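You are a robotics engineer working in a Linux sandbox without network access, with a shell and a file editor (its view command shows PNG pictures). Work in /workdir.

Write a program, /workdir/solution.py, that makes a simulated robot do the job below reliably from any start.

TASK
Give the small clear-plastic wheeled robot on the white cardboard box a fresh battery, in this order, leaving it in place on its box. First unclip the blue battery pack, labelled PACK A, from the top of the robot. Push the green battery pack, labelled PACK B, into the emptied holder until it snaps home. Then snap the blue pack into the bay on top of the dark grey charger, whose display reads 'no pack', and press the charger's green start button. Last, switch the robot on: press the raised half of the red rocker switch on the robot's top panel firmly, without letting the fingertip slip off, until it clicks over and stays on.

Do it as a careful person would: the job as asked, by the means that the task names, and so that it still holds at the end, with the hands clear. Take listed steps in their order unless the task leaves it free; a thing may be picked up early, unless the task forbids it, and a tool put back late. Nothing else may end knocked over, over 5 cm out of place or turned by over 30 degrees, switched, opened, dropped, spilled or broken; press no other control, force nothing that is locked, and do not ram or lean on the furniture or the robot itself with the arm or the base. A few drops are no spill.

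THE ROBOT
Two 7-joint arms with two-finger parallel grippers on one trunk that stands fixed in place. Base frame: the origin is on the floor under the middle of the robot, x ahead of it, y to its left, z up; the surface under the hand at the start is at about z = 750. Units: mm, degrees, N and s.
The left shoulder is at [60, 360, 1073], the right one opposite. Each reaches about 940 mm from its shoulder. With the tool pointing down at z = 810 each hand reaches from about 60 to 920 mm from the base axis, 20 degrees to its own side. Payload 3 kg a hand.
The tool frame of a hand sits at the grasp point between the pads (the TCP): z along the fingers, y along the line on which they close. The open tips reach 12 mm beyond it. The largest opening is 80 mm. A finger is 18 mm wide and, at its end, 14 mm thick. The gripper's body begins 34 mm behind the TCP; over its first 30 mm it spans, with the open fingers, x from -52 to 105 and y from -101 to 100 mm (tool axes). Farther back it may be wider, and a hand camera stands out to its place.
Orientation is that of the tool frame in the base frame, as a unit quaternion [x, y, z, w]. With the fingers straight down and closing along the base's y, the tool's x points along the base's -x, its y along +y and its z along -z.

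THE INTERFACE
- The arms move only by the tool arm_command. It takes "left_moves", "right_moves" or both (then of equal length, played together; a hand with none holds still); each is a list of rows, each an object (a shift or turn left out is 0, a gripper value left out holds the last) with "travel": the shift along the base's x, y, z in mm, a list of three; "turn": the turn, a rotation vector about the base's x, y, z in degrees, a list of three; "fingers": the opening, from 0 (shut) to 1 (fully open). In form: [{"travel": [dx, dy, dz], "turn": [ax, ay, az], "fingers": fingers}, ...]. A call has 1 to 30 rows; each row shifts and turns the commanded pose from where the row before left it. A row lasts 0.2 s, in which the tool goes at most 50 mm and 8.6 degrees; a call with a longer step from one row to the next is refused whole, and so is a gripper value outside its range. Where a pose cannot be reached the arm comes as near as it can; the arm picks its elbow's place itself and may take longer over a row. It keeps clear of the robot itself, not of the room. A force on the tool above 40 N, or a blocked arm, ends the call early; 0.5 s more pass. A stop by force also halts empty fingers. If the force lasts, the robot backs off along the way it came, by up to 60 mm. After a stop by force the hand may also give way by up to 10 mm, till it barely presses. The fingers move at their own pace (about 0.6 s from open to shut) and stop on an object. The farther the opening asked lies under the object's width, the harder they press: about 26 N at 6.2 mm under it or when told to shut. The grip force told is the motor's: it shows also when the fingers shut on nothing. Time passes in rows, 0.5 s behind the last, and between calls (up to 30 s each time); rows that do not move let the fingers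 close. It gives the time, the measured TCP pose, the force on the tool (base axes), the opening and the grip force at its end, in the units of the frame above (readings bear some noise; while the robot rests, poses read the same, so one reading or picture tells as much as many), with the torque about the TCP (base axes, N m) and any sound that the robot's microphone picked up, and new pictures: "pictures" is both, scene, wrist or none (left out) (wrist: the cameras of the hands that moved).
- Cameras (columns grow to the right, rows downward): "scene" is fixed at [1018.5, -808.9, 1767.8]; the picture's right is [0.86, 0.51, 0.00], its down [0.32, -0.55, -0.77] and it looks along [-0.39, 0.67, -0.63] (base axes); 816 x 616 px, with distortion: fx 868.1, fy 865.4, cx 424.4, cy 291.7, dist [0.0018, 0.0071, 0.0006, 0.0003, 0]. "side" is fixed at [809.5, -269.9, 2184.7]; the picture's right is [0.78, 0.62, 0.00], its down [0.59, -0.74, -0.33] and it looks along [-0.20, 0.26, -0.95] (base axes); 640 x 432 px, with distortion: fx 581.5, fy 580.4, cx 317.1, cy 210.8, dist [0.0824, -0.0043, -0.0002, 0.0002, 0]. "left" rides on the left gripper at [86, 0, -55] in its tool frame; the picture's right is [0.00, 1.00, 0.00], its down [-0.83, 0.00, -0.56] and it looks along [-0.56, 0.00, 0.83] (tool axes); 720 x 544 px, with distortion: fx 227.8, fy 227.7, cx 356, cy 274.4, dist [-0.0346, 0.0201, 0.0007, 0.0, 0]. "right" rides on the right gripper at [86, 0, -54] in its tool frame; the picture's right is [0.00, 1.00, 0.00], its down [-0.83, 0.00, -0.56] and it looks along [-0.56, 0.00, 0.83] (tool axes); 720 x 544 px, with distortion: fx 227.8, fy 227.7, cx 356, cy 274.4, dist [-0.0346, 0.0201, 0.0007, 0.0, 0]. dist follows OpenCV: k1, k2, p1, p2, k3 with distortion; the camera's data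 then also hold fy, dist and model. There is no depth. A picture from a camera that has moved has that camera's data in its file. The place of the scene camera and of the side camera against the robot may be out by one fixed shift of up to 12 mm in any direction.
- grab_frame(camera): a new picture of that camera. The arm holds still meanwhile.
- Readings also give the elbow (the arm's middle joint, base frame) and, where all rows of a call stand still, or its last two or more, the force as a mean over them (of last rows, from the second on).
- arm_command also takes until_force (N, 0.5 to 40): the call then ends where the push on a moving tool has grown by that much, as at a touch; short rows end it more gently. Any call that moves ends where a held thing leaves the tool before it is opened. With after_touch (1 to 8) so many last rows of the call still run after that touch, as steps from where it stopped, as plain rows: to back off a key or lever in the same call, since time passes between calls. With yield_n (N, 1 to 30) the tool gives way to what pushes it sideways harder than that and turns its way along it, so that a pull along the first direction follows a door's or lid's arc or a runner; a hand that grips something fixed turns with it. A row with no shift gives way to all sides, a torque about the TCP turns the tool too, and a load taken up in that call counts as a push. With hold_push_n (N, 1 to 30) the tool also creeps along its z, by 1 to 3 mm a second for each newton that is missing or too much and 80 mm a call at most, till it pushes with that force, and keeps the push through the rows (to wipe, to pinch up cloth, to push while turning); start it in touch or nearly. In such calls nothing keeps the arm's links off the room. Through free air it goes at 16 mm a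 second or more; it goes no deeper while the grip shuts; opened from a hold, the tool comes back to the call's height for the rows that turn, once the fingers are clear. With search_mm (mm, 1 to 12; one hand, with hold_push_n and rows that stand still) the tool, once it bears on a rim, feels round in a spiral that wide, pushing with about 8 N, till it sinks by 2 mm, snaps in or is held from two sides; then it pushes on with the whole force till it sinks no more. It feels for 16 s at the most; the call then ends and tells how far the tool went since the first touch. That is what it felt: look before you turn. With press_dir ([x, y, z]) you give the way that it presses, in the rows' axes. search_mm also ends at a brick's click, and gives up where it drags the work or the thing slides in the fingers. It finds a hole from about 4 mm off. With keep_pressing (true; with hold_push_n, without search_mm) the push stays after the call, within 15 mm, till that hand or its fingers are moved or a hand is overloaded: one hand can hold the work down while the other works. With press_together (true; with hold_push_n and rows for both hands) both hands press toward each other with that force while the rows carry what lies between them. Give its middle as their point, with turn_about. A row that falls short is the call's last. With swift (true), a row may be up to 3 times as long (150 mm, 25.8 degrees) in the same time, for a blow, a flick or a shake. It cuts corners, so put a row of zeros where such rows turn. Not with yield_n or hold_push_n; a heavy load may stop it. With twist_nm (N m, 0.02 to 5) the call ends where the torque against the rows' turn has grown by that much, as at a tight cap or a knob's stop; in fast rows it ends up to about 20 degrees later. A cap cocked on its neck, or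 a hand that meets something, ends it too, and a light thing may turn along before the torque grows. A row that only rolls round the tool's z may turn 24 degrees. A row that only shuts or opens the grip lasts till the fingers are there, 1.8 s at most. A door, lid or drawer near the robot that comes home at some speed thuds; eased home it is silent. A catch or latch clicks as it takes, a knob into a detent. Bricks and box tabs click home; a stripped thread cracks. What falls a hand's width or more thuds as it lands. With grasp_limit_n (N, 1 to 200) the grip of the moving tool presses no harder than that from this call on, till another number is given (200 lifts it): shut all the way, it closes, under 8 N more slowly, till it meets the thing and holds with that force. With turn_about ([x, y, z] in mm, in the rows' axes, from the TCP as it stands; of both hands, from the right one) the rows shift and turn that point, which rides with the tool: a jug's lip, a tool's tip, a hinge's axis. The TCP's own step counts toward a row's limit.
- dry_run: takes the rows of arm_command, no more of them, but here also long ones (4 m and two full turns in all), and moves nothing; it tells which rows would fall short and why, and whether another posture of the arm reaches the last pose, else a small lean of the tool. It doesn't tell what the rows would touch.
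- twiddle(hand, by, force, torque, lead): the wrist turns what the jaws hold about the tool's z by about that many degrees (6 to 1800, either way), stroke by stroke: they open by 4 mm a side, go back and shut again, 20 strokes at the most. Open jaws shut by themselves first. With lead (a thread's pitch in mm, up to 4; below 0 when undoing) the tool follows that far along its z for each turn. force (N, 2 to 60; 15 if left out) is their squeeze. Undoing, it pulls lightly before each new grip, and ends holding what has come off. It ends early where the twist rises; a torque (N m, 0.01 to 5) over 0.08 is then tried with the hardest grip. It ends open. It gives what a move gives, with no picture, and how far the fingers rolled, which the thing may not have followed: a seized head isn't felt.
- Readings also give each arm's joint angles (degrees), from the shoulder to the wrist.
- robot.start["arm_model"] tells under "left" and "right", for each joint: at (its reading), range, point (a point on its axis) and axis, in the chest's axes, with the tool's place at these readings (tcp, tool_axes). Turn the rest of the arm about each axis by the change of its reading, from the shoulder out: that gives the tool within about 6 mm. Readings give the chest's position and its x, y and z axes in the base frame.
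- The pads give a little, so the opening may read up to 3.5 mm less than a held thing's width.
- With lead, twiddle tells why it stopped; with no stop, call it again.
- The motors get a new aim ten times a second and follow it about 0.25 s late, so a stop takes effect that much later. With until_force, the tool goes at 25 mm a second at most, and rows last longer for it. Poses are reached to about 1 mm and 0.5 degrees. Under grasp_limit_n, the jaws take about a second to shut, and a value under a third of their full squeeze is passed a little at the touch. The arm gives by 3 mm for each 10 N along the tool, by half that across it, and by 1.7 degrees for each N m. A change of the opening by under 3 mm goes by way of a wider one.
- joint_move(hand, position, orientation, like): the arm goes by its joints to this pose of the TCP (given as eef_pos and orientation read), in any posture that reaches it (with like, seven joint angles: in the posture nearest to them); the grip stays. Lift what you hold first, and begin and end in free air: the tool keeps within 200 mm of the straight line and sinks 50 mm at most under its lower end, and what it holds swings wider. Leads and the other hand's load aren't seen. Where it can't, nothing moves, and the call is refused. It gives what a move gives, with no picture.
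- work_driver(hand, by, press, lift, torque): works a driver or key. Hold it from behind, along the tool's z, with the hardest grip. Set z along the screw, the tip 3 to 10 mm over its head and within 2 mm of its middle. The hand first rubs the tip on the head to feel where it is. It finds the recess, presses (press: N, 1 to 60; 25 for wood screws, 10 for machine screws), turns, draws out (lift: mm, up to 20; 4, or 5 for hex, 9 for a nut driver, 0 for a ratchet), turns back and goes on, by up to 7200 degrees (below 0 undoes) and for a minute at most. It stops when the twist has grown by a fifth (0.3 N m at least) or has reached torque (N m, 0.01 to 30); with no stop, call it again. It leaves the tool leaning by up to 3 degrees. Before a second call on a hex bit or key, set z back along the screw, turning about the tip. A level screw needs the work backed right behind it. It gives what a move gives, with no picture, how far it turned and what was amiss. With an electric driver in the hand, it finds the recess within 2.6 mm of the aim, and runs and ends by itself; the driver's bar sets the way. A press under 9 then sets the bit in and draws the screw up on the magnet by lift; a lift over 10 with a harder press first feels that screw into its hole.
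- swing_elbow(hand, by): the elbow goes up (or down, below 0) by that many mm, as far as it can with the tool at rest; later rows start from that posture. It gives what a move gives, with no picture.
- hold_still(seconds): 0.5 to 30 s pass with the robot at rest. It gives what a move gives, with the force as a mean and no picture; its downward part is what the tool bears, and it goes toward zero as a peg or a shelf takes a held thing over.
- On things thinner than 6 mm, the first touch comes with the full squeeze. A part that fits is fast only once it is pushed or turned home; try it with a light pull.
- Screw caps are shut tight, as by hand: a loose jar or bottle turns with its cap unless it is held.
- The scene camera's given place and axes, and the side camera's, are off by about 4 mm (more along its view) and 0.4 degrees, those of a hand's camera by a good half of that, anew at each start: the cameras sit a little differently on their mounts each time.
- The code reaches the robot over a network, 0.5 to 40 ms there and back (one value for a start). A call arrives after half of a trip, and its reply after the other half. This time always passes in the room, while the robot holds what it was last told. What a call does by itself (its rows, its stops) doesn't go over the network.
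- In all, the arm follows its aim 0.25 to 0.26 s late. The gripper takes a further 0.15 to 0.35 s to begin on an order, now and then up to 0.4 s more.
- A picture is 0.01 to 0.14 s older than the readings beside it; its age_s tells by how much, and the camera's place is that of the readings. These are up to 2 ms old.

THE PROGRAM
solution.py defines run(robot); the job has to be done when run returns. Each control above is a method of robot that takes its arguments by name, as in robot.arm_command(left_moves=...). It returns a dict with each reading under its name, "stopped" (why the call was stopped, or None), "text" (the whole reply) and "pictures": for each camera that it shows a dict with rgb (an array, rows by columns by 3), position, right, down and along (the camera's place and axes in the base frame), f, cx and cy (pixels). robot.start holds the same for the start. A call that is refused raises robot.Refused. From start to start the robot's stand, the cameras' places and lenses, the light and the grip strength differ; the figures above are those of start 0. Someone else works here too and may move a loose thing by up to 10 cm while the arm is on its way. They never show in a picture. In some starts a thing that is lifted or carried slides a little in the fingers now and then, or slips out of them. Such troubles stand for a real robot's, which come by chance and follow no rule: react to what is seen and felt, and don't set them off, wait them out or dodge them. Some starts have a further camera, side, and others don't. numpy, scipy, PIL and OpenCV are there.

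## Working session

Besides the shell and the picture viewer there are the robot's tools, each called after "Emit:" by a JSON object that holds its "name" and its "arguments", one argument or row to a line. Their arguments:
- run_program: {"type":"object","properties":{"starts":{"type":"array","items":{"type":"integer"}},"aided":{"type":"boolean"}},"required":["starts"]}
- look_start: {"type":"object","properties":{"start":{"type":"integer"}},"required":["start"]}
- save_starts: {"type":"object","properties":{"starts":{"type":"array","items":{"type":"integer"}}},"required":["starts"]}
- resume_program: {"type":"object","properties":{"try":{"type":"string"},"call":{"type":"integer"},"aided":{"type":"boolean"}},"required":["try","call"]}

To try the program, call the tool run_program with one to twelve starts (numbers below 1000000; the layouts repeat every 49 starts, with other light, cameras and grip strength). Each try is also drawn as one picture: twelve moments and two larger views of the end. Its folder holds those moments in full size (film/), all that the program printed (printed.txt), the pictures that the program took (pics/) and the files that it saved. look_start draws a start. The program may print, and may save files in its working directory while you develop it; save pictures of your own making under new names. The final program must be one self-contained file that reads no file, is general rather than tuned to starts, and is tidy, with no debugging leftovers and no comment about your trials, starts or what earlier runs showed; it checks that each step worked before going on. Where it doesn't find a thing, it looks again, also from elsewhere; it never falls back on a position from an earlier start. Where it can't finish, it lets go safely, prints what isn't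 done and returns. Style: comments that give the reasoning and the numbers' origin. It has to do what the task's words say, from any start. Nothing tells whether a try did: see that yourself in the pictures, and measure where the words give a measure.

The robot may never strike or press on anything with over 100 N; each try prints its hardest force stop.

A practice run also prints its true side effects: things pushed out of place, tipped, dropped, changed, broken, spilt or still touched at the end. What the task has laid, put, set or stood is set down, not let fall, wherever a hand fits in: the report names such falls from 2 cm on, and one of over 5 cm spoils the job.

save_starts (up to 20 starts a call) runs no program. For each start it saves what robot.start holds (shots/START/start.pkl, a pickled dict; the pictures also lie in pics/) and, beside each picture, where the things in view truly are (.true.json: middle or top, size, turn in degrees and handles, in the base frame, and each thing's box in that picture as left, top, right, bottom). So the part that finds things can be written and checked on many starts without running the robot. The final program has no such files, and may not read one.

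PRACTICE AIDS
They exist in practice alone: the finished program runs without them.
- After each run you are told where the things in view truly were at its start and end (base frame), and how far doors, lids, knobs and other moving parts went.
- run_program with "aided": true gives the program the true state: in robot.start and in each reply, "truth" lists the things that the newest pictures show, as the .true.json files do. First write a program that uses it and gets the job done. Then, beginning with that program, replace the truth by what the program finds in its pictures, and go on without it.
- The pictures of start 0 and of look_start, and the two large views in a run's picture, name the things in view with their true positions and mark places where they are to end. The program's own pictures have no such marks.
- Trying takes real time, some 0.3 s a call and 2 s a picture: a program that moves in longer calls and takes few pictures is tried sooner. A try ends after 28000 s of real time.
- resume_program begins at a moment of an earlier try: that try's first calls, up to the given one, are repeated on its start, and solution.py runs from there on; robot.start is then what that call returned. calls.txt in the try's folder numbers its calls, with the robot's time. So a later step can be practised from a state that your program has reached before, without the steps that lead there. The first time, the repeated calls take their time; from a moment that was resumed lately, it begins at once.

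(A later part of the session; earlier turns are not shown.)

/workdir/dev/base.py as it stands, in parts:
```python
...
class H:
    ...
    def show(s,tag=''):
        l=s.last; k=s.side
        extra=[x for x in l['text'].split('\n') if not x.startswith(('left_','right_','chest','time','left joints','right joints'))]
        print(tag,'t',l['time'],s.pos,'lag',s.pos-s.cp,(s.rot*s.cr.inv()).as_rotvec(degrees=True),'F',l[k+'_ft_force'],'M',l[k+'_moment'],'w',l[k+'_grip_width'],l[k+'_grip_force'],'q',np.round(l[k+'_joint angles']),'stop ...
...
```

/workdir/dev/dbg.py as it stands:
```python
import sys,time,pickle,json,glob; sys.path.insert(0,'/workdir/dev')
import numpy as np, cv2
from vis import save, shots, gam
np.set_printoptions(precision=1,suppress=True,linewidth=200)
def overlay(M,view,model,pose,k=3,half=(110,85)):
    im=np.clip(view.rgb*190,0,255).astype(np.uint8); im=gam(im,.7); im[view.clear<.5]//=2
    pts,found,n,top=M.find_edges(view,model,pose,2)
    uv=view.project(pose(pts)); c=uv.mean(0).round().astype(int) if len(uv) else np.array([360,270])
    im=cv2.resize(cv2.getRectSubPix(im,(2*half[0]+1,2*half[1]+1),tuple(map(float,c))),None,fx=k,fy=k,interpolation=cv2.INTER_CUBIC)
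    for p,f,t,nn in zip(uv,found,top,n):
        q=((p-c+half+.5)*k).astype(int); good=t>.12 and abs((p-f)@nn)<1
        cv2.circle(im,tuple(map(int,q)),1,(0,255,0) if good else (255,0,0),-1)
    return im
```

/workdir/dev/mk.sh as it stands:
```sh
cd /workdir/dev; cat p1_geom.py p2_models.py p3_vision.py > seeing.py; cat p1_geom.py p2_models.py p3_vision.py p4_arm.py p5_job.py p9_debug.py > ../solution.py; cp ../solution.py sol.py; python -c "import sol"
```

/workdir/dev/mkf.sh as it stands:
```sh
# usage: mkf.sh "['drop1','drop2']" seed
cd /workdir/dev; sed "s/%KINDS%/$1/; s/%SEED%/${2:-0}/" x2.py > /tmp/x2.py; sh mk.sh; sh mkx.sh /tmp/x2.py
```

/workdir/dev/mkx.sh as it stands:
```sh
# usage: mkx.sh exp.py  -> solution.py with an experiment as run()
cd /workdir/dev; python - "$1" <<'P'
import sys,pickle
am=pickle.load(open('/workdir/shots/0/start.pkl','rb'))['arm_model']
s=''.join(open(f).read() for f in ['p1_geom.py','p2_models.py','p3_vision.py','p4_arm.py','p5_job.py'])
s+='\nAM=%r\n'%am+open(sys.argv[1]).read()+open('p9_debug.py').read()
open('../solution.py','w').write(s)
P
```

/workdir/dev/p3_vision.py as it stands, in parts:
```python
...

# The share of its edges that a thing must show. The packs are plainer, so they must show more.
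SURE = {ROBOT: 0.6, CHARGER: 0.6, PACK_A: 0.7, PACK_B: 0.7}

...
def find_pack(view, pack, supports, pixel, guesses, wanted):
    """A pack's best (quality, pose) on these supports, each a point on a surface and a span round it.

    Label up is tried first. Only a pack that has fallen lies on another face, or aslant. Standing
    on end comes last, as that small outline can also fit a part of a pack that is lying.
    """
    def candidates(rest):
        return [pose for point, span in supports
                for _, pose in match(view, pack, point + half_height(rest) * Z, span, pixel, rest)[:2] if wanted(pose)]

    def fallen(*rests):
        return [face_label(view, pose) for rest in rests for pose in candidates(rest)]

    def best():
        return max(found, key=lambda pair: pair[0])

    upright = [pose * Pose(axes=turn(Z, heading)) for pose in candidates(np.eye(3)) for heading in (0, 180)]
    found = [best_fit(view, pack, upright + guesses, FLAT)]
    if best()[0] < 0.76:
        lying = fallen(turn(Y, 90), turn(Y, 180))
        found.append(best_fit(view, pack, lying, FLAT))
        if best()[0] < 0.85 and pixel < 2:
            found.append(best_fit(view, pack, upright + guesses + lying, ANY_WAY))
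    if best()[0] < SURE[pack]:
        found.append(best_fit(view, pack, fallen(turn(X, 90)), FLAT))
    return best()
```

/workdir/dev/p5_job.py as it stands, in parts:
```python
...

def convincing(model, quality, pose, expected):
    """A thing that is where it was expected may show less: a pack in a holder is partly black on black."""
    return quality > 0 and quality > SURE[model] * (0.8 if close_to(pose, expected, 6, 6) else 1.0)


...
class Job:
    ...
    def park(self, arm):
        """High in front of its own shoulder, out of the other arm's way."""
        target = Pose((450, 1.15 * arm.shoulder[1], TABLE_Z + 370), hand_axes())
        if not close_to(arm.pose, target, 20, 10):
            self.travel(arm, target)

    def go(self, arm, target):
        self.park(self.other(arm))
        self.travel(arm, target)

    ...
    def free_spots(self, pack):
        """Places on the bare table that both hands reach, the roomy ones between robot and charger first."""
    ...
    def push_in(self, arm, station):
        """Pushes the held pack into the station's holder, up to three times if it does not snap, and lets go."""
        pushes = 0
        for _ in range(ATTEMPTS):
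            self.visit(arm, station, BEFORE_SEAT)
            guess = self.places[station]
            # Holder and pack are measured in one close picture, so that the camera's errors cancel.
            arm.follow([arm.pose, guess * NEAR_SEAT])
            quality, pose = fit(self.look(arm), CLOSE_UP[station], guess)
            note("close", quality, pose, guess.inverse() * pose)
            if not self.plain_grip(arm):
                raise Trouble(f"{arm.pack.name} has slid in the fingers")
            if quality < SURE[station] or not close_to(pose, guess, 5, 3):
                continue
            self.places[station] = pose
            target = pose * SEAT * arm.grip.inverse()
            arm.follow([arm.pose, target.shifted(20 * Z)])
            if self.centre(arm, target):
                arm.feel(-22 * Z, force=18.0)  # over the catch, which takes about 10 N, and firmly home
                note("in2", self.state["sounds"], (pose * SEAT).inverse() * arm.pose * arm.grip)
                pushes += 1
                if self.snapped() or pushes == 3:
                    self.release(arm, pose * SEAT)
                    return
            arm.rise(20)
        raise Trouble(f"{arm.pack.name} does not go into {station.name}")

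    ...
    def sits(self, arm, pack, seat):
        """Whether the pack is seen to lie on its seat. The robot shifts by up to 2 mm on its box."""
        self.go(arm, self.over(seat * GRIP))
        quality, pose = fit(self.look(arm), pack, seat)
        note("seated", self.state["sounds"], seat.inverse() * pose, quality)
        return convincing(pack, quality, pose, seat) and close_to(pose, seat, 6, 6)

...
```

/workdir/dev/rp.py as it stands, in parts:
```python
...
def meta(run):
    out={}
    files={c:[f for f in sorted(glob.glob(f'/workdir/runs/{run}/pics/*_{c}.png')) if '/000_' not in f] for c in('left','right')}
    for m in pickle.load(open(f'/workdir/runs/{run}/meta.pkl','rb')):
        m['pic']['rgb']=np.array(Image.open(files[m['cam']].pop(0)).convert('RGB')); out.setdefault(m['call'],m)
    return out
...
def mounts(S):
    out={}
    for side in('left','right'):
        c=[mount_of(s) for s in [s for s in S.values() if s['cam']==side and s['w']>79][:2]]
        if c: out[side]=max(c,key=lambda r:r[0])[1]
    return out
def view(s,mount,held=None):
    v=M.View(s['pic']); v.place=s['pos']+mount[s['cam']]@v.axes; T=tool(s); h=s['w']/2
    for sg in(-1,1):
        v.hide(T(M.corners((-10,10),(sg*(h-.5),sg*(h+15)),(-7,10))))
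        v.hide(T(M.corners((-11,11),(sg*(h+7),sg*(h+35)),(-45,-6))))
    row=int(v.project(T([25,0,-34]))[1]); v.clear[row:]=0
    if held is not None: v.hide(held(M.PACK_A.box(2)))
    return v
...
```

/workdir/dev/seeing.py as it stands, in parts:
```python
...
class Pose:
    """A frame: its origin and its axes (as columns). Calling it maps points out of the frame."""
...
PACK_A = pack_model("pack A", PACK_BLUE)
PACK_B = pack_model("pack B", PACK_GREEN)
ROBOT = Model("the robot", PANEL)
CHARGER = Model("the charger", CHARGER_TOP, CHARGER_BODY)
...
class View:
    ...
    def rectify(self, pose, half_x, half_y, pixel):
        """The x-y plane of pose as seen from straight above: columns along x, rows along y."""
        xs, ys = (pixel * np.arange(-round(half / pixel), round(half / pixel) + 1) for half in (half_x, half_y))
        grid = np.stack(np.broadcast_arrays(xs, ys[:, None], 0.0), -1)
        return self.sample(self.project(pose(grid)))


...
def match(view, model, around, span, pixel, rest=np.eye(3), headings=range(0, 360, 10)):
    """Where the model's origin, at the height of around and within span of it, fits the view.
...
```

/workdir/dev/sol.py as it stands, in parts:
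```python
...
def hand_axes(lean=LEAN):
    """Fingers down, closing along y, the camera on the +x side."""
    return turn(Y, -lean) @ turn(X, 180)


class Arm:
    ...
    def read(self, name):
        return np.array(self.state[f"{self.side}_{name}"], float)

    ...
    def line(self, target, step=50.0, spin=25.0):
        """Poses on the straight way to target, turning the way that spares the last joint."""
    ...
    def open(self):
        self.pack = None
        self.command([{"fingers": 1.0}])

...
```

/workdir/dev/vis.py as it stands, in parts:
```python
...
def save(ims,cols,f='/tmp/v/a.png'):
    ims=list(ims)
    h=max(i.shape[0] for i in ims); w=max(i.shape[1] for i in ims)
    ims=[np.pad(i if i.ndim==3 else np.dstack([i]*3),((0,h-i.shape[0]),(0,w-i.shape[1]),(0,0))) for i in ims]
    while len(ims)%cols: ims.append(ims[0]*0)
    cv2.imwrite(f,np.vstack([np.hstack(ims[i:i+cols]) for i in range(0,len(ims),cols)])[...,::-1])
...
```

View /tmp/v/a.png

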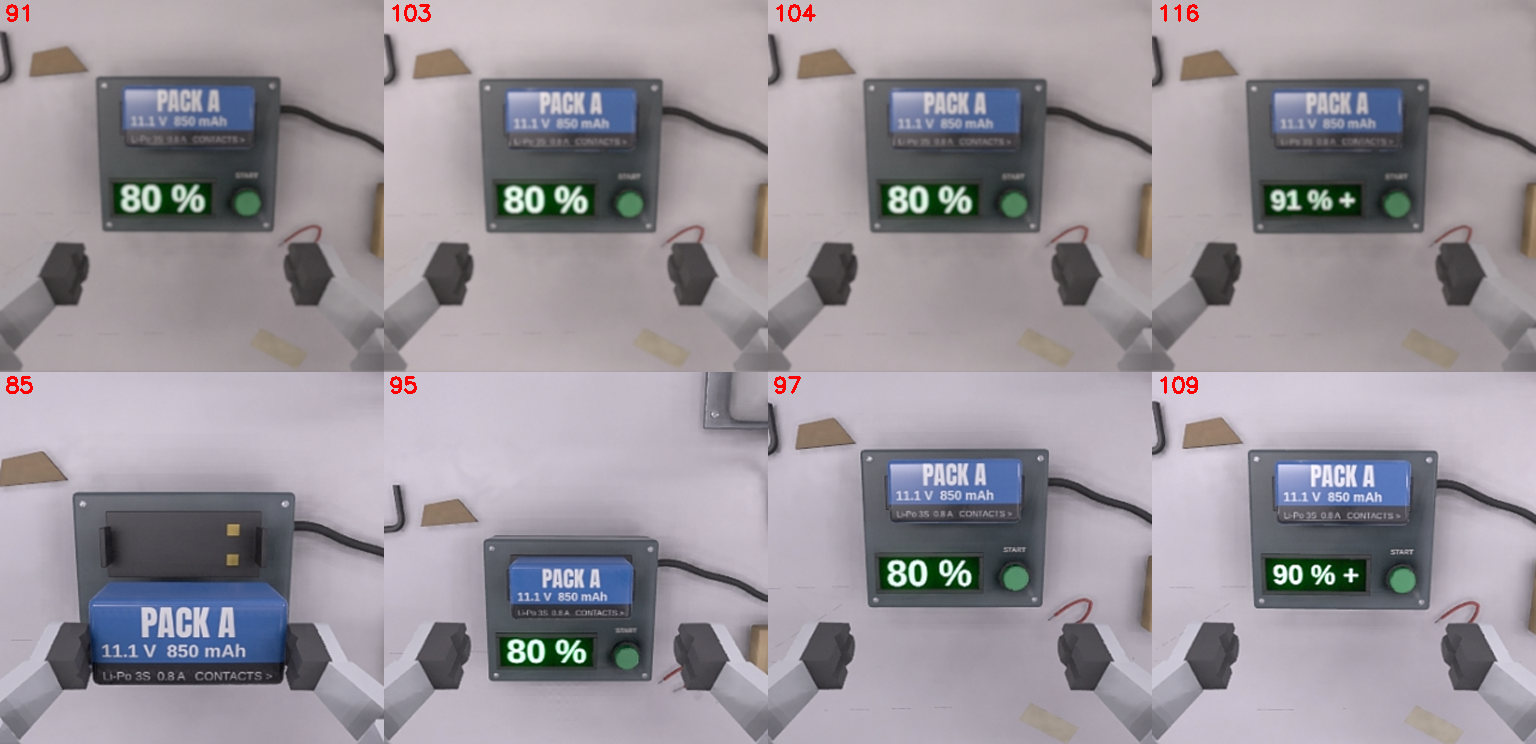

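```bash
cd /workdir/dev; python - <<'E'
import glob,re,numpy as np,collections
LAY=[(0,0),(100,-50),(100,0),(50,50),(50,0)]
D=collections.defaultdict(list)
for f in glob.glob('../runs/0[12][0-9]_*/log.txt'):
    if int(f.split('/')[2][:3])<14: continue
    st=int(f.split('start')[1].split('/')[0]); off=np.array(LAY[st%49%5])
    for l in open(f):
        m=re.match(r'(survey|approach) the (robot|charger) ([\d.]+) \[([-\d.]+), ([-\d.]+)',l)
        if m:
            T=np.array((824,282) if m[2]=='robot' else (586,-200))+off
            if np.hypot(float(m[4])-T[0],float(m[5])-T[1])>15 and float(m[3])>0.6: D[f].append(l.strip()[:60])
for k in sorted(D): print(k,len(D[k]),D[k][:3])
E
```

```text
../runs/023_start20457/log.txt 1 ['survey the robot 0.61 [665.1, -246.9, 916.7] r[0.0, 0.0, 89.']
../runs/023_start47001/log.txt 6 ['survey the robot 0.78 [835.5, 302.0, 917.3] r[0.0, 0.0, 0.4]', 'survey the robot 0.78 [835.5, 302.0, 917.3] r[0.0, 0.0, 0.5]', 'survey the robot 0.79 [835.5, 301.9, 917.3] r[0.0, 0.0, 0.5]']
../runs/023_start900013/log.txt 39 ['survey the robot 0.99 [923.1, 231.3, 917.0] r[0.0, 0.0, -0.1', 'survey the charger 0.98 [685.7, -252.2, 787.0] r[0.0, 0.0, 0', 'approach the robot 0.76 [924.5, 231.9, 917.4] r[0.0, 0.0, -0']
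../runs/025_start512345/log.txt 2 ['approach the robot 0.76 [949.7, 232.2, 916.7] r[0.0, 0.0, 0.', 'approach the robot 0.81 [949.7, 232.2, 916.9] r[0.0, 0.0, 0.']
../runs/029_start900013/log.txt 9 ['survey the robot 0.98 [923.1, 231.3, 917.0] r[0.0, 0.0, 0.0]', 'survey the charger 0.98 [685.5, -252.4, 787.0] r[0.0, 0.0, -', 'approach the robot 0.99 [924.2, 231.4, 917.0] r[0.0, 0.0, -0']
```

```bash
cd /workdir/runs; for r in 029_* 026_*; do echo $r $(grep -E "^(held|take)" $r/log.txt | sed -E 's/^take.*/|/; s/held [0-9.]+ //; s/ r\[[-0-9.]+, ([-0-9.]+).*/p\1/' | tr -d ',' | head -14 | tr '\n' ' '); done
```

```text
029_start20457 | [0.1 -0.2 0.4]p0.9 [0.7 -0.2 0.1]p-0.5 | [0.5 0.0 -0.4]p-0.4 [0.4 0.0 -0.2]p-1.0 [-0.4 -0.1 0.2]p-0.2 | [-1.0 -0.2 0.9]p0.2 [-1.0 -0.2 1.0]p0.0 [-0.6 -0.1 0.7]p0.6
029_start31338 | [-1.0 -0.1 -0.1]p-0.2 [-1.1 -0.1 -0.2]p-0.3 | [2.0 0.0 -1.5]p-0.2 [1.7 0.0 -1.3]p-0.4 [2.2 -0.0 -1.5]p-1.1 | [0.3 0.0 -0.9]p0.3 [0.3 0.0 -0.9]p-0.0 [0.5 0.0 -1.0]p0.2
029_start47001 | [-0.7 -0.1 0.5]p0.1 [-0.8 -0.1 0.5]p-0.4 | [0.6 0.1 0.2]p-0.6 [0.4 0.1 0.5]p-1.0 [0.6 0.1 0.4]p-1.3 | [-0.1 -0.1 -1.9]p-0.1 [-0.1 -0.1 -1.8]p-0.4 [0.4 -0.0 -2.2]p0.7
029_start512345 | [-0.1 -0.3 0.2]p1.0 [0.5 -0.3 -0.1]p0.0 | [0.7 -0.1 0.9]p-0.3 [0.3 -0.2 1.2]p-0.3 [0.6 -0.2 1.1]p-0.7 | [-0.1 -0.0 0.4]p-0.6 [-0.0 -0.0 0.4]p-0.8 [0.1 0.0 0.3]p-0.4
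029_start777777 | [-0.2 -0.2 0.3]p0.5 [0.1 -0.2 0.1]p-0.4 | [0.4 -0.0 -0.5]p-0.2 [0.2 -0.1 -0.2]p-0.4 [0.2 -0.1 -0.1]p-0.8 | [-0.4 -0.1 -0.3]p-0.0 [-0.5 -0.1 -0.3]p0.1 [-0.4 -0.1 -0.3]p0.7
029_start900013 | [0.0 -0.2 -0.0]p0.3 [0.3 -0.1 -0.3]p-0.1 | [0.1 0.1 0.4]p-0.1 [-0.1 0.0 0.6]p-0.4 [-0.1 0.0 0.7]p-0.5 | [-0.7 -0.0 0.8]p-0.2 [-0.7 -0.0 0.8]p-0.4 [-0.5 0.0 0.6]p0.1
026_start118 | [-0.4 -0.1 0.8]p0.1 [-0.2 -0.1 0.6]p-0.5 | [0.4 -0.0 -0.1]p-0.4 [0.3 -0.1 0.1]p-0.4 [-0.3 -0.1 0.4]p1.5 [-0.2 -0.1 0.4]p1.4 [-0.3 -0.1 0.4]p1.7 [-0.1 -0.0 0.3]p1.5 | [0.5 -0.2 -0.0]p-0.0 [0.8 -0.1 -0.3]p0.5 [0.1 -0.2 0.2]p1.4
026_start31338 | [-0.6 -0.1 0.3]p0.2 [-0.5 -0.1 0.1]p-0.2 | [-0.4 0.0 -1.3]p0.1 [-0.5 0.0 -1.1]p-0.1 [-0.7 -0.0 -0.9]p0.8 [-1.0 -0.0 -0.8]p1.7 [-0.9 -0.0 -0.9]p1.6 [0.8 0.1 -1.6]p-0.7 | [0.5 -0.0 0.1]p0.4 [0.0 -0.2 0.7]p0.8 [-0.0 -0.2 0.7]p0.9
026_start512345 | [0.8 -0.2 -0.3]p1.1 [1.3 -0.2 -0.6]p0.0 | [-0.3 -0.0 -0.3]p-0.1 [-0.5 -0.1 -0.1]p0.1 [-0.8 -0.1 0.0]p1.3 [-0.8 -0.1 -0.0]p1.4 [-0.9 -0.1 0.0]p1.5 [-0.4 -0.1 -0.2]p1.0 | [0.2 -0.2 0.0]p-0.1 [0.4 -0.1 -0.1]p0.4 [-0.1 -0.2 0.3]p0.9
```

```bash
cd /workdir/dev; sed -i 's/fit(self.look(arm), CLOSE_UP\[station\], guess)/fit(self.look(arm), CLOSE_UP[station], guess, FLAT)/' p5_job.py
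python - <<'E'
p=open('p3_vision.py').read()
p=p.replace('''# The share of its edges that a thing must show. The packs are plainer, so they must show more.
SURE = {ROBOT: 0.6, CHARGER: 0.6, PACK_A: 0.7, PACK_B: 0.7}''','''# The share of its edges that a thing must show: look-alikes reach about 0.6, the thing itself 0.8 and more.
SURE = 0.7''')
p=p.replace('SURE[pack]','SURE')
open('p3_vision.py','w').write(p)
p=open('p5_job.py').read()
p=p.replace('SURE[model]','SURE').replace('SURE[station]','SURE')
p=p.replace('def convincing(model, quality','def convincing(quality').replace('convincing(model, ','convincing(').replace('convincing(pack, ','convincing(')
open('p5_job.py','w').write(p)
E
grep -n "SURE\|convincing" p[1-5]*.py; sh mkf.sh "['move30','move180','slide1','slide2','slide3']" 1
```

```text
p3_vision.py:144:SURE = 0.7
p3_vision.py:223:    if best()[0] < SURE:
p5_job.py:30:def convincing(quality, pose, expected):
p5_job.py:32:    return quality > 0 and quality > SURE * (0.8 if close_to(pose, expected, 6, 6) else 1.0)
p5_job.py:145:                if quality > SURE:
p5_job.py:165:            if not convincing(quality, pose, guess):
p5_job.py:356:            if quality < SURE or not close_to(pose, guess, 5, 3):
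p5_job.py:390:        return convincing(quality, pose, seat) and close_to(pose, seat, 6, 6)
```

Emit:
{"name": "run_program", "arguments": {
  "starts": [0,1,2,3,4,5],
  "aided": true
}}

```text
start 0: the program ran to its end; ended at 261 s after 172 calls; force stops 0; side effects: none; picture: runs/030_start0/film.png
truly, at the start (base frame, mm): wheeled chassis middle [781.0, 288.0, 857.0], turned -90.0 degrees; pack charger middle [562.0, -200.0, 774.0], turned -90.0 degrees; charger start button middle [533.0, -239.0, 785.0], slid to -0.0 (shut 0.0, open 2.0); chassis power switch middle [758.0, 316.0, 924.0], turned to -12.0 degrees (shut -12.0, open 12.0); roller button middle [754.0, 296.0, 922.0], slid to -0.0 (shut 0.0, open 2.0); kick button middle [754.0, 276.0, 922.0], slid to -0.0 (shut 0.0, open 2.0); speed dial middle [757.0, 250.0, 928.0], turned to 0.0 degrees (shut 0.0, open 270.0); zero button middle [786.0, 312.0, 922.0], slid to -0.0 (shut 0.0, open 2.0); battery pack middle [824.0, 282.0, 930.0], turned -90.0 degrees; wooden gear middle [708.0, 331.0, 837.0], turned to 0.0 degrees (shut 0.0, open 360.0); dribbler roller middle [710.0, 279.0, 828.0], turned to -0.0 degrees (shut 0.0, open 360.0); spoked wheel middle [730.0, 361.0, 806.0], turned to 0.0 degrees (shut 0.0, open 360.0); orange ball middle [525.0, 280.0, 785.0], turned -90.0 degrees; kicker plate middle [724.0, 280.0, 802.0], slid to -0.0 (shut 0.0, open 12.0); spare battery pack middle [525.0, -65.0, 763.0], turned -66.0 degrees
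truly, at the end (base frame, mm): wheeled chassis middle [783.0, 287.0, 857.0], turned -90.0 degrees; pack charger middle [562.0, -200.0, 774.0], turned -90.0 degrees; charger start button middle [532.0, -239.0, 785.0], slid to -0.0 (shut 0.0, open 2.0); chassis power switch middle [760.0, 315.0, 924.0], turned to 12.0 degrees (shut -12.0, open 12.0); board on its block middle [510.0, -390.0, 757.0], turned -90.0 degrees; orange ball middle [525.0, 280.0, 785.0], turned -90.0 degrees; blue spare wheel middle [510.0, 415.0, 758.0], turned -90.0 degrees; soldering iron middle [601.0, -530.0, 791.0], turned 0.0 degrees; pack charger plug middle [690.0, -360.0, 835.0], turned -90.0 degrees; white spare wheel middle [535.0, 490.0, 758.0], turned -90.0 degrees; roller button middle [756.0, 295.0, 922.0], slid to -0.0 (shut 0.0, open 2.0); motor lead middle [491.0, -293.0, 751.0], turned -65.0 degrees; parts dish middle [525.0, 280.0, 767.0], turned -90.0 degrees; kick button middle [756.0, 275.0, 922.0], slid to -0.0 (shut 0.0, open 2.0); speed dial middle [759.0, 249.0, 928.0], turned to 0.0 degrees (shut 0.0, open 270.0); pack charger cord middle [628.0, -405.0, 756.0]
truly, parts that move: charger start button slides from 0 (shut) to 2 (open) mm: -0 at the start, -0 to 2 on the way, -0 at the end; chassis power switch turns from -12 (shut) to 12 (open) degrees: -12 at the start, -12 to 12 on the way, 12 at the end; roller button slides from 0 (shut) to 2 (open) mm: -0 at the start, -0 to -0 on the way, -0 at the end; kick button slides from 0 (shut) to 2 (open) mm: -0 at the start, -0 to -0 on the way, -0 at the end; speed dial turns from 0 (shut) to 270 (open) degrees: 0 at the start, 0 to 0 on the way, 0 at the end; zero button slides from 0 (shut) to 2 (open) mm: -0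 at the start, -0 to -0 on the way, -0 at the end; wooden gear turns from 0 (shut) to 360 (open) degrees: 0 at the start, 0 to 0 on the way, -0 at the end; dribbler roller turns from 0 (shut) to 360 (open) degrees: -0 at the start, -0 to -0 on the way, -0 at the end
FAULT move30
Done: pack B is in the robot, pack A is charging and the robot is on.

start 1: the program ran to its end; ended at 230 s after 147 calls; force stops 0; side effects: none; picture: runs/030_start1/film.png
truly, at the start (base frame, mm): wheeled chassis middle [881.0, 238.0, 857.0], turned -90.0 degrees; pack charger middle [662.0, -250.0, 774.0], turned -90.0 degrees; charger start button middle [633.0, -289.0, 785.0], slid to -0.0 (shut 0.0, open 2.0); chassis power switch middle [858.0, 266.0, 924.0], turned to -12.0 degrees (shut -12.0, open 12.0); roller button middle [854.0, 246.0, 922.0], slid to -0.0 (shut 0.0, open 2.0); kick button middle [854.0, 226.0, 922.0], slid to -0.0 (shut 0.0, open 2.0); speed dial middle [857.0, 200.0, 928.0], turned to 0.0 degrees (shut 0.0, open 270.0); zero button middle [886.0, 262.0, 922.0], slid to -0.0 (shut 0.0, open 2.0); wooden gear middle [808.0, 281.0, 837.0], turned to 0.0 degrees (shut 0.0, open 360.0); orange ball middle [625.0, 230.0, 785.0], turned -90.0 degrees; battery pack middle [924.0, 232.0, 930.0], turned -90.0 degrees; dribbler roller middle [810.0, 229.0, 828.0], turned to -0.0 degrees (shut 0.0, open 360.0); parts dish middle [625.0, 230.0, 767.0], turned -90.0 degrees
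truly, at the end (base frame, mm): wheeled chassis middle [882.0, 236.0, 857.0], turned -91.0 degrees; pack charger middle [662.0, -250.0, 774.0], turned -90.0 degrees; charger start button middle [633.0, -289.0, 785.0], slid to -0.0 (shut 0.0, open 2.0); chassis power switch middle [859.0, 264.0, 924.0], turned to 12.0 degrees (shut -12.0, open 12.0); board on its block middle [610.0, -440.0, 757.0], turned -90.0 degrees; blue spare wheel middle [610.0, 365.0, 758.0], turned -90.0 degrees; motor lead middle [591.0, -343.0, 751.0], turned -65.0 degrees; white spare wheel middle [635.0, 440.0, 758.0], turned -90.0 degrees; orange ball middle [625.0, 230.0, 785.0], turned -90.0 degrees; battery pack middle [687.0, -250.0, 800.0], turned -90.0 degrees; soldering iron middle [701.0, -580.0, 791.0], turned 0.0 degrees; pack charger plug middle [790.0, -410.0, 835.0], turned -90.0 degrees; parts dish middle [625.0, 230.0, 767.0], turned -90.0 degrees
truly, parts that move: charger start button slides from 0 (shut) to 2 (open) mm: -0 at the start, -0 to 2 on the way, -0 at the end; chassis power switch turns from -12 (shut) to 12 (open) degrees: -12 at the start, -12 to 12 on the way, 12 at the end; roller button slides from 0 (shut) to 2 (open) mm: -0 at the start, -0 to -0 on the way, -0 at the end; kick button slides from 0 (shut) to 2 (open) mm: -0 at the start, -0 to -0 on the way, -0 at the end; speed dial turns from 0 (shut) to 270 (open) degrees: 0 at the start, 0 to 0 on the way, 0 at the end; zero button slides from 0 (shut) to 2 (open) mm: -0 at the start, -0 to -0 on the way, -0 at the end; wooden gear turns from 0 (shut) to 360 (open) degrees: 0 at the start, 0 to 0 on the way, 0 at the end; dribbler roller turns from 0 (shut) to 360 (open) degrees: -0 at the start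, -0 to -0 on the way, -0 at the end
FAULT move30
Done: pack B is in the robot, pack A is charging and the robot is on.

start 2: the program ran to its end; ended at 233 s after 140 calls; force stops 0; side effects: none; picture: runs/030_start2/film.png
truly, at the start (base frame, mm): wheeled chassis middle [881.0, 288.0, 857.0], turned -90.0 degrees; pack charger middle [662.0, -200.0, 774.0], turned -90.0 degrees; charger start button middle [633.0, -239.0, 785.0], slid to -0.0 (shut 0.0, open 2.0); chassis power switch middle [858.0, 316.0, 924.0], turned to -12.0 degrees (shut -12.0, open 12.0); orange ball middle [625.0, 280.0, 785.0], turned -90.0 degrees; parts dish middle [625.0, 280.0, 767.0], turned -90.0 degrees
truly, at the end (base frame, mm): wheeled chassis middle [882.0, 288.0, 857.0], turned -90.0 degrees; pack charger middle [662.0, -200.0, 774.0], turned -90.0 degrees; charger start button middle [632.0, -239.0, 785.0], slid to -0.0 (shut 0.0, open 2.0); chassis power switch middle [858.0, 316.0, 924.0], turned to 12.0 degrees (shut -12.0, open 12.0); blue spare wheel middle [610.0, 415.0, 758.0], turned -90.0 degrees; board on its block middle [610.0, -390.0, 757.0], turned -90.0 degrees; orange ball middle [625.0, 280.0, 785.0], turned -90.0 degrees; white spare wheel middle [635.0, 490.0, 758.0], turned -90.0 degrees; motor lead middle [591.0, -293.0, 751.0], turned -65.0 degrees; soldering iron middle [701.0, -530.0, 791.0], turned 0.0 degrees; parts dish middle [625.0, 280.0, 767.0], turned -90.0 degrees; pack charger plug middle [790.0, -360.0, 835.0], turned -90.0 degrees; soldering switch middle [630.0, -698.0, 829.0], turned to -12.0 degrees (shut -12.0, open 12.0)
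truly, parts that move: charger start button slides from 0 (shut) to 2 (open) mm: -0 at the start, -0 to 2 on the way, -0 at the end; chassis power switch turns from -12 (shut) to 12 (open) degrees: -12 at the start, -12 to 12 on the way, 12 at the end; soldering switch turns from -12 (shut) to 12 (open) degrees: -12 at the start, -12 to -12 on the way, -12 at the end; speed dial turns from 0 (shut) to 270 (open) degrees: 0 at the start, 0 to 0 on the way, 0 at the end; kick button slides from 0 (shut) to 2 (open) mm: -0 at the start, -0 to -0 on the way, -0 at the end; roller button slides from 0 (shut) to 2 (open) mm: -0 at the start, -0 to -0 on the way, -0 at the end; zero button slides from 0 (shut) to 2 (open) mm: -0 at the start, -0 to -0 on the way, -0 at the end; dribbler roller turns from 0 (shut) to 360 (open) degrees: -0 at the start, -0 to -0 on the way, 0 at the end
FAULT move30
Done: pack B is in the robot, pack A is charging and the robot is on.

start 3: the program ran to its end; ended at 233 s after 151 calls; force stops 0; side effects: none; picture: runs/030_start3/film.png
truly, at the start (base frame, mm): wheeled chassis middle [831.0, 338.0, 857.0], turned -90.0 degrees; pack charger middle [613.0, -150.0, 774.0], turned -90.0 degrees; charger start button middle [583.0, -189.0, 785.0], slid to -0.0 (shut 0.0, open 2.0); chassis power switch middle [808.0, 366.0, 924.0], turned to -12.0 degrees (shut -12.0, open 12.0); speed dial middle [807.0, 300.0, 928.0], turned to 0.0 degrees (shut 0.0, open 270.0); kick button middle [804.0, 326.0, 922.0], slid to -0.0 (shut 0.0, open 2.0); roller button middle [804.0, 346.0, 922.0], slid to -0.0 (shut 0.0, open 2.0); zero button middle [836.0, 362.0, 922.0], slid to -0.0 (shut 0.0, open 2.0); battery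 pack middle [874.0, 332.0, 930.0], turned -90.0 degrees; spare battery pack middle [575.0, -15.0, 763.0], turned -66.0 degrees; orange ball middle [575.0, 330.0, 785.0], turned -90.0 degrees; wooden gear middle [758.0, 381.0, 837.0], turned to 0.0 degrees (shut 0.0, open 360.0); dribbler roller middle [760.0, 330.0, 828.0], turned to -0.0 degrees (shut 0.0, open 360.0); pack charger plug middle [740.0, -310.0, 835.0], turned -90.0 degrees; wood offcut middle [681.0, -53.0, 751.0], turned -90.0 degrees
truly, at the end (base frame, mm): wheeled chassis middle [833.0, 337.0, 857.0], turned -90.0 degrees; pack charger middle [612.0, -150.0, 774.0], turned -90.0 degrees; charger start button middle [583.0, -189.0, 785.0], slid to -0.0 (shut 0.0, open 2.0); chassis power switch middle [810.0, 365.0, 924.0], turned to 12.0 degrees (shut -12.0, open 12.0); orange ball middle [575.0, 330.0, 785.0], turned -90.0 degrees; soldering iron middle [652.0, -480.0, 791.0], turned 0.0 degrees; blue spare wheel middle [560.0, 465.0, 758.0], turned -90.0 degrees; board on its block middle [560.0, -340.0, 757.0], turned -90.0 degrees; parts dish middle [575.0, 330.0, 767.0], turned -90.0 degrees; soldering switch middle [580.0, -648.0, 829.0], turned to -12.0 degrees (shut -12.0, open 12.0); white spare wheel middle [585.0, 540.0, 758.0], turned -90.0 degrees; pack charger plug middle [740.0, -310.0, 835.0], turned -90.0 degrees; roller button middle [806.0, 345.0, 922.0], slid to -0.0 (shut 0.0, open 2.0); motor lead middle [541.0, -243.0, 751.0], turned -65.0 degrees; wheel brush middle [570.0, 225.0, 767.0], turned -10.0 degrees; kick button middle [806.0, 325.0, 922.0], slid to -0.0 (shut 0.0, open 2.0)
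truly, parts that move: charger start button slides from 0 (shut) to 2 (open) mm: -0 at the start, -0 to 2 on the way, -0 at the end; chassis power switch turns from -12 (shut) to 12 (open) degrees: -12 at the start, -12 to 12 on the way, 12 at the end; speed dial turns from 0 (shut) to 270 (open) degrees: 0 at the start, 0 to 0 on the way, 0 at the end; kick button slides from 0 (shut) to 2 (open) mm: -0 at the start, -0 to -0 on the way, -0 at the end; roller button slides from 0 (shut) to 2 (open) mm: -0 at the start, -0 to -0 on the way, -0 at the end; zero button slides from 0 (shut) to 2 (open) mm: -0 at the start, -0 to -0 on the way, -0 at the end; wooden gear turns from 0 (shut) to 360 (open) degrees: 0 at the start, 0 to 0 on the way, 0 at the end; dribbler roller turns from 0 (shut) to 360 (open) degrees: -0 at the start, -0 to -0 on the way, -0 at the end
FAULT move180
Done: pack B is in the robot, pack A is charging and the robot is on.

start 4: the program ran to its end; ended at 216 s after 244 calls; force stops 0; side effects: none; picture: runs/030_start4/film.png
truly, at the start (base frame, mm): wheeled chassis middle [831.0, 288.0, 857.0], turned -90.0 degrees; pack charger middle [613.0, -200.0, 774.0], turned -90.0 degrees; charger start button middle [583.0, -239.0, 785.0], slid to -0.0 (shut 0.0, open 2.0); chassis power switch middle [808.0, 316.0, 924.0], turned to -12.0 degrees (shut -12.0, open 12.0); speed dial middle [807.0, 250.0, 928.0], turned to 0.0 degrees (shut 0.0, open 270.0); orange ball middle [575.0, 280.0, 785.0], turned -90.0 degrees; roller button middle [804.0, 296.0, 922.0], slid to -0.0 (shut 0.0, open 2.0)
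truly, at the end (base frame, mm): wheeled chassis middle [832.0, 288.0, 857.0], turned -90.0 degrees; pack charger middle [612.0, -200.0, 774.0], turned -90.0 degrees; charger start button middle [583.0, -239.0, 785.0], slid to -0.0 (shut 0.0, open 2.0); chassis power switch middle [809.0, 316.0, 924.0], turned to 12.0 degrees (shut -12.0, open 12.0); blue spare wheel middle [560.0, 415.0, 758.0], turned -90.0 degrees; orange ball middle [575.0, 280.0, 785.0], turned -90.0 degrees; board on its block middle [560.0, -390.0, 757.0], turned -90.0 degrees; soldering iron middle [652.0, -530.0, 791.0], turned 0.0 degrees; white spare wheel middle [585.0, 490.0, 758.0], turned -90.0 degrees; motor lead middle [541.0, -293.0, 751.0], turned -65.0 degrees; parts dish middle [575.0, 280.0, 767.0], turned -90.0 degrees; pack charger plug middle [740.0, -360.0, 835.0], turned -90.0 degrees; roller button middle [805.0, 296.0, 922.0], slid to -0.0 (shut 0.0, open 2.0); wooden gear middle [759.0, 331.0, 838.0], turned to 0.0 degrees (shut 0.0, open 360.0); battery pack middle [637.0, -200.0, 800.0], turned -90.0 degrees; kick button middle [805.0, 276.0, 922.0], slid to -0.0 (shut 0.0, open 2.0)
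truly, parts that move: charger start button slides from 0 (shut) to 2 (open) mm: -0 at the start, -0 to 2 on the way, -0 at the end; chassis power switch turns from -12 (shut) to 12 (open) degrees: -12 at the start, -12 to 12 on the way, 12 at the end; speed dial turns from 0 (shut) to 270 (open) degrees: 0 at the start, 0 to 0 on the way, 0 at the end; roller button slides from 0 (shut) to 2 (open) mm: -0 at the start, -0 to -0 on the way, -0 at the end; soldering switch turns from -12 (shut) to 12 (open) degrees: -12 at the start, -12 to -12 on the way, -12 at the end; zero button slides from 0 (shut) to 2 (open) mm: -0 at the start, -0 to -0 on the way, -0 at the end; dribbler roller turns from 0 (shut) to 360 (open) degrees: -0 at the start, -0 to -0 on the way, -0 at the end; wooden gear turns from 0 (shut) to 360 (open) degrees: 0 at the start, 0 to 0 on the way, 0 at the end
FAULT slide2
Done: pack B is in the robot, pack A is charging and the robot is on.

start 5: the program ran to its end; ended at 98 s after 989 calls; force stops 0; side effects: none; picture: runs/030_start5/film.png
truly, at the start (base frame, mm): wheeled chassis middle [781.0, 288.0, 857.0], turned -90.0 degrees; pack charger middle [562.0, -200.0, 774.0], turned -90.0 degrees; charger start button middle [533.0, -239.0, 785.0], slid to -0.0 (shut 0.0, open 2.0); chassis power switch middle [758.0, 316.0, 924.0], turned to -12.0 degrees (shut -12.0, open 12.0); roller button middle [754.0, 296.0, 922.0], slid to -0.0 (shut 0.0, open 2.0); speed dial middle [757.0, 250.0, 928.0], turned to 0.0 degrees (shut 0.0, open 270.0); kick button middle [754.0, 276.0, 922.0], slid to -0.0 (shut 0.0, open 2.0)
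truly, at the end (base frame, mm): wheeled chassis middle [781.0, 288.0, 857.0], turned -90.0 degrees; pack charger middle [562.0, -200.0, 774.0], turned -90.0 degrees; charger start button middle [533.0, -239.0, 785.0], slid to -0.0 (shut 0.0, open 2.0); chassis power switch middle [758.0, 316.0, 924.0], turned to -12.0 degrees (shut -12.0, open 12.0); blue spare wheel middle [510.0, 415.0, 758.0], turned -90.0 degrees; orange ball middle [525.0, 280.0, 785.0], turned -90.0 degrees; board on its block middle [510.0, -390.0, 757.0], turned -90.0 degrees; soldering iron middle [601.0, -530.0, 791.0], turned 0.0 degrees; pack charger plug middle [690.0, -360.0, 835.0], turned -90.0 degrees; white spare wheel middle [535.0, 490.0, 758.0], turned -90.0 degrees; roller button middle [754.0, 296.0, 922.0], slid to -0.0 (shut 0.0, open 2.0); motor lead middle [491.0, -293.0, 751.0], turned -65.0 degrees; parts dish middle [525.0, 280.0, 767.0], turned -90.0 degrees; kick button middle [754.0, 276.0, 922.0], slid to -0.0 (shut 0.0, open 2.0); wooden gear middle [708.0, 331.0, 837.0], turned to -0.0 degrees (shut 0.0, open 360.0); speed dial middle [757.0, 250.0, 928.0], turned to 0.0 degrees (shut 0.0, open 270.0)
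truly, parts that move: charger start button slides from 0 (shut) to 2 (open) mm: -0 at the start, -0 to -0 on the way, -0 at the end; chassis power switch turns from -12 (shut) to 12 (open) degrees: -12 at the start, -12 to -12 on the way, -12 at the end; roller button slides from 0 (shut) to 2 (open) mm: -0 at the start, -0 to -0 on the way, -0 at the end; speed dial turns from 0 (shut) to 270 (open) degrees: 0 at the start, 0 to 0 on the way, 0 at the end; kick button slides from 0 (shut) to 2 (open) mm: -0 at the start, -0 to -0 on the way, -0 at the end; soldering switch turns from -12 (shut) to 12 (open) degrees: -12 at the start, -12 to -12 on the way, -12 at the end; heat dial turns from 0 (shut) to 270 (open) degrees: 135 at the start, 135 to 135 on the way, 135 at the end; zero button slides from 0 (shut) to 2 (open) mm: -0 at the start, -0 to -0 on the way, -0 at the end
FAULT slide2
Trouble: there is no free place for pack B.
Trouble: there is no free place for pack B.
Trouble: there is no free place for pack B.
Trouble: there is no free place for pack B.
Trouble: there is no free place for pack B.
Trouble: there is no free place for pack B.
Trouble: there is no free place for pack B.
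Trouble: there is no free place for pack B.
Trouble: there is no free place for pack B.
Trouble: there is no free place for pack B.
Trouble: there is no free place for pack B.
Trouble: there is no free place for pack B.
Not done: snapping pack B into the robot; snapping pack A into the charger; starting the charger; switching the robot on; taking the hands clear.
```

```bash
cd /workdir/runs; for s in 5 4; do grep -vE "^  #.*\['pic'\]|   true" 030_start$s/log.txt | cut -c1-140 | head -24; echo; done; cd ../dev; cat > t18.py <<'E'
from rp import *
S=meta('030_start5'); ks=list(S)
print(ks)
save([cv2.resize(S[k]['pic']['rgb'],None,fx=.8,fy=.8) for k in (ks[0],ks[-1])],2)
E
python t18.py
```

```text
FAULT slide2
survey the robot 0.95 [824.0, 282.8, 917.0] r[0.0, 0.0, -0.3]
survey the charger 0.93 [587.5, -197.7, 787.0] r[0.0, 0.0, 0.1]
survey pack B 0.72 [526.8, -62.9, 763.0] r[0.0, 0.0, 24.1]
approach the robot 0.99 [824.5, 282.0, 916.7] r[0.0, 0.0, -0.1]
approach pack A 0.81 [824.6, 282.2, 929.7] r[0.0, 0.0, 0.1]
take left [0.0, 0.0, 0.0] r[0.0, 0.0, -0.0] 72.00 26.00
  #19 t48.6 ['heard: pop']
held 0.96 [-0.6, -0.1, -0.8] r[-0.0, 0.9, 0.3]
spot [760.0, 30.2, 763.1] r[0.1, -0.9, -0.0] 26.00
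held 0.92 [-0.4, -0.1, -0.8] r[-0.3, -0.6, -0.0]
approach pack B 0.94 [525.0, -64.9, 762.7] r[0.0, 0.0, 24.0]
take left [-0.0, 0.0, -0.0] r[0.0, 0.0, -0.0] 72.00 26.00
slide [2.9, 0.0, 4.2] r[0.0, 24.0, 0.0]
held 0.94 [-9.8, 0.1, 3.6] r[-0.0, 23.4, -0.2]
Trouble: there is no free place for pack B.
Trouble: there is no free place for pack B.
Trouble: there is no free place for pack B.
Trouble: there is no free place for pack B.
Trouble: there is no free place for pack B.
Trouble: there is no free place for pack B.
Trouble: there is no free place for pack B.
Trouble: there is no free place for pack B.
Trouble: there is no free place for pack B.

FAULT slide2
survey the robot 1.00 [872.8, 283.1, 917.0] r[0.0, 0.0, 0.0]
survey the charger 0.98 [636.7, -198.2, 787.0] r[0.0, 0.0, 0.3]
survey pack B 0.84 [575.6, -63.5, 763.0] r[0.0, 0.0, 23.9]
approach the robot 0.99 [874.0, 282.5, 917.0] r[0.0, 0.0, 0.1]
approach pack A 0.80 [874.4, 282.3, 930.0] r[0.0, 0.0, 0.1]
take left [0.0, -0.0, 0.0] r[0.0, 0.0, -0.0] 72.00 26.00
  #19 t42.7 ['heard: pop']
held 0.93 [-0.5, -0.0, -0.4] r[0.0, -0.1, 0.0]
spot [788.0, -13.9, 763.1] r[0.0, 0.1, 0.0] 26.00
held 0.94 [-0.2, -0.1, -0.7] r[-0.1, -0.2, 0.2]
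approach pack B 0.99 [574.7, -64.9, 763.0] r[0.0, 0.0, 24.1]
take left [0.0, 0.0, 0.0] r[0.0, 0.0, -0.0] 72.00 26.00
slide [-3.2, 0.0, 3.5] r[0.0, 12.3, 0.0]
held 0.97 [-1.0, 0.1, 2.7] r[0.4, 12.4, 0.1]
spot [440.0, -201.9, 766.6] r[0.4, -12.4, -0.0] 26.00
held 0.96 [-1.0, 0.0, 2.7] r[0.4, 12.3, 0.3]
approach pack B 0.99 [436.4, -201.3, 763.0] r[0.0, 0.0, 0.3]
approach pack B 0.99 [436.4, -201.3, 763.0] r[0.0, 0.0, 0.3]
take left [0.0, 0.0, 0.0] r[0.0, -0.0, 0.0] 72.00 26.00
held 0.96 [0.2, 0.1, -0.4] r[0.2, -0.5, -0.1]
held 0.93 [0.3, 0.1, -0.2] r[0.3, -1.0, 0.1]
approach the robot 1.00 [874.5, 282.8, 916.6] r[0.0, 0.0, 0.2]
held 0.92 [-0.3, 0.1, 0.2] r[0.3, -0.6, 0.1]

[3, 5, 8, 21, 27, 36, 50]
```

View /tmp/v/a.png

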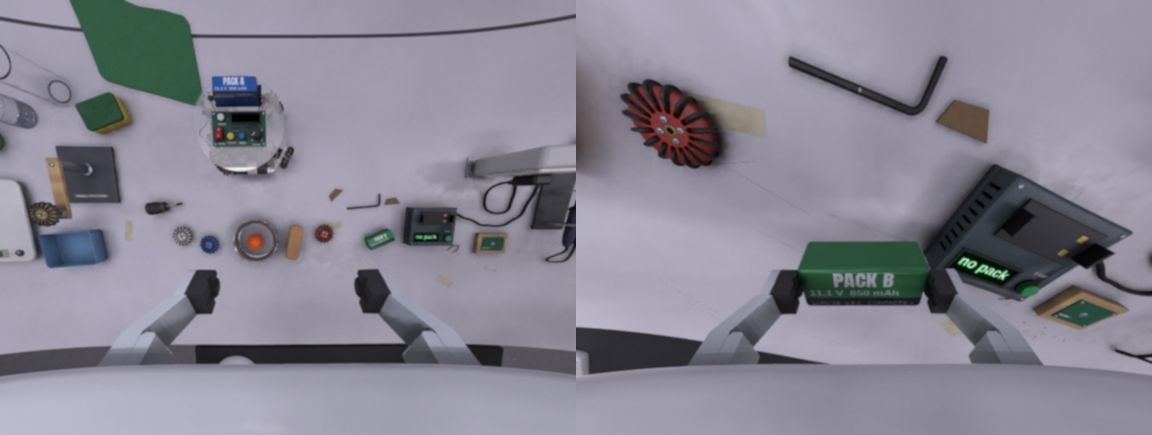

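```bash
cd /workdir/dev; sh mk.sh; cat > t18.py <<'E'
from rp import *
S=meta('030_start5'); mt=mounts(S); v=view(S[3],mt)
class R: pass
job=M.Job.__new__(M.Job); job.overviews=[v]; job.blocked=[]
job.places={M.ROBOT:M.Pose((824,282,917)),M.CHARGER:M.Pose((586,-200,787)),M.PACK_A:M.Pose((760,30,763)),M.PACK_B:M.Pose((525,-65,763))}
class A:
    def reaches(s,p): return True
job.arms=[A()]
sp=np.array(list(job.free_spots(M.PACK_B))); print(len(sp)); print(sp[:,:2].round().astype(int).tolist())
plane=M.Pose((560,41,750)); rgb,seen=v.rectify(plane,320,320,1.0)
im=np.uint8(np.clip(rgb*200,0,255)); im[~seen]//=3
for s in sp: cv2.circle(im,(int(s[0]-240),int(s[1]-41+320)),4,(255,0,0),-1)
save([im[::-1]],1)
E
python t18.py
```

```text
45
[[744, -103], [784, -99], [736, -143], [776, -139], [732, -183], [772, -179], [392, 97], [372, 133], [348, 97], [364, 173], [428, 77], [368, 213], [704, -103], [804, -203], [360, 253], [816, -123], [332, 137], [812, -163], [616, 121], [328, 193], [828, -83], [460, 45], [560, 17], [752, -219], [324, 233], [316, 69], [328, 277], [492, 21], [428, 117], [384, 285], [404, 157], [392, 57], [464, 97], [408, 217], [836, -227], [300, 109], [300, 161], [352, 49], [292, 37], [416, 257], [352, 309], [412, 317], [296, 301], [292, 257], [288, 201]]
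```

View /tmp/v/a.png

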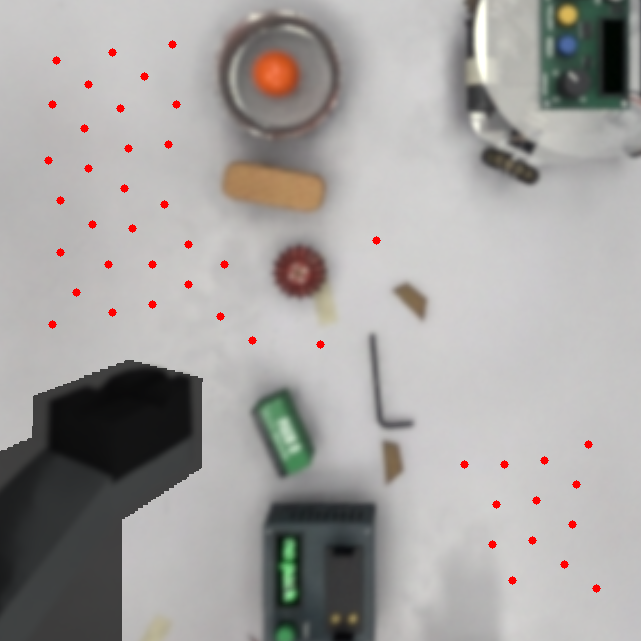

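```bash
cd /workdir/dev; cat > x4.py <<'E'
def run(robot):
    job = Job(robot); a = job.left; b = job.right
    job.go(a, Pose((525, -65, 900), hand_axes()))
    def t(arm, at):
        rows = arm.rows(arm.line(Pose(at, hand_axes()), step=150.0, spin=60.0))
        print(arm.side, at, len(rows), robot.dry_run(**{f"{arm.side}_moves": rows})["text"][:700])
    for at in (560, 17, 780), (770, -100, 780), (420, 100, 780), (900, 300, 780):
        t(b, at)
    t(a, (820, -200, 780)); t(a, (300, 100, 780))
    job.park(a)
    for at in (560, 17, 780), (770, -100, 780), (420, 100, 780), (900, 300, 780):
        t(b, at)
E
sh mkx.sh x4.py
```

```text
(no output)
```

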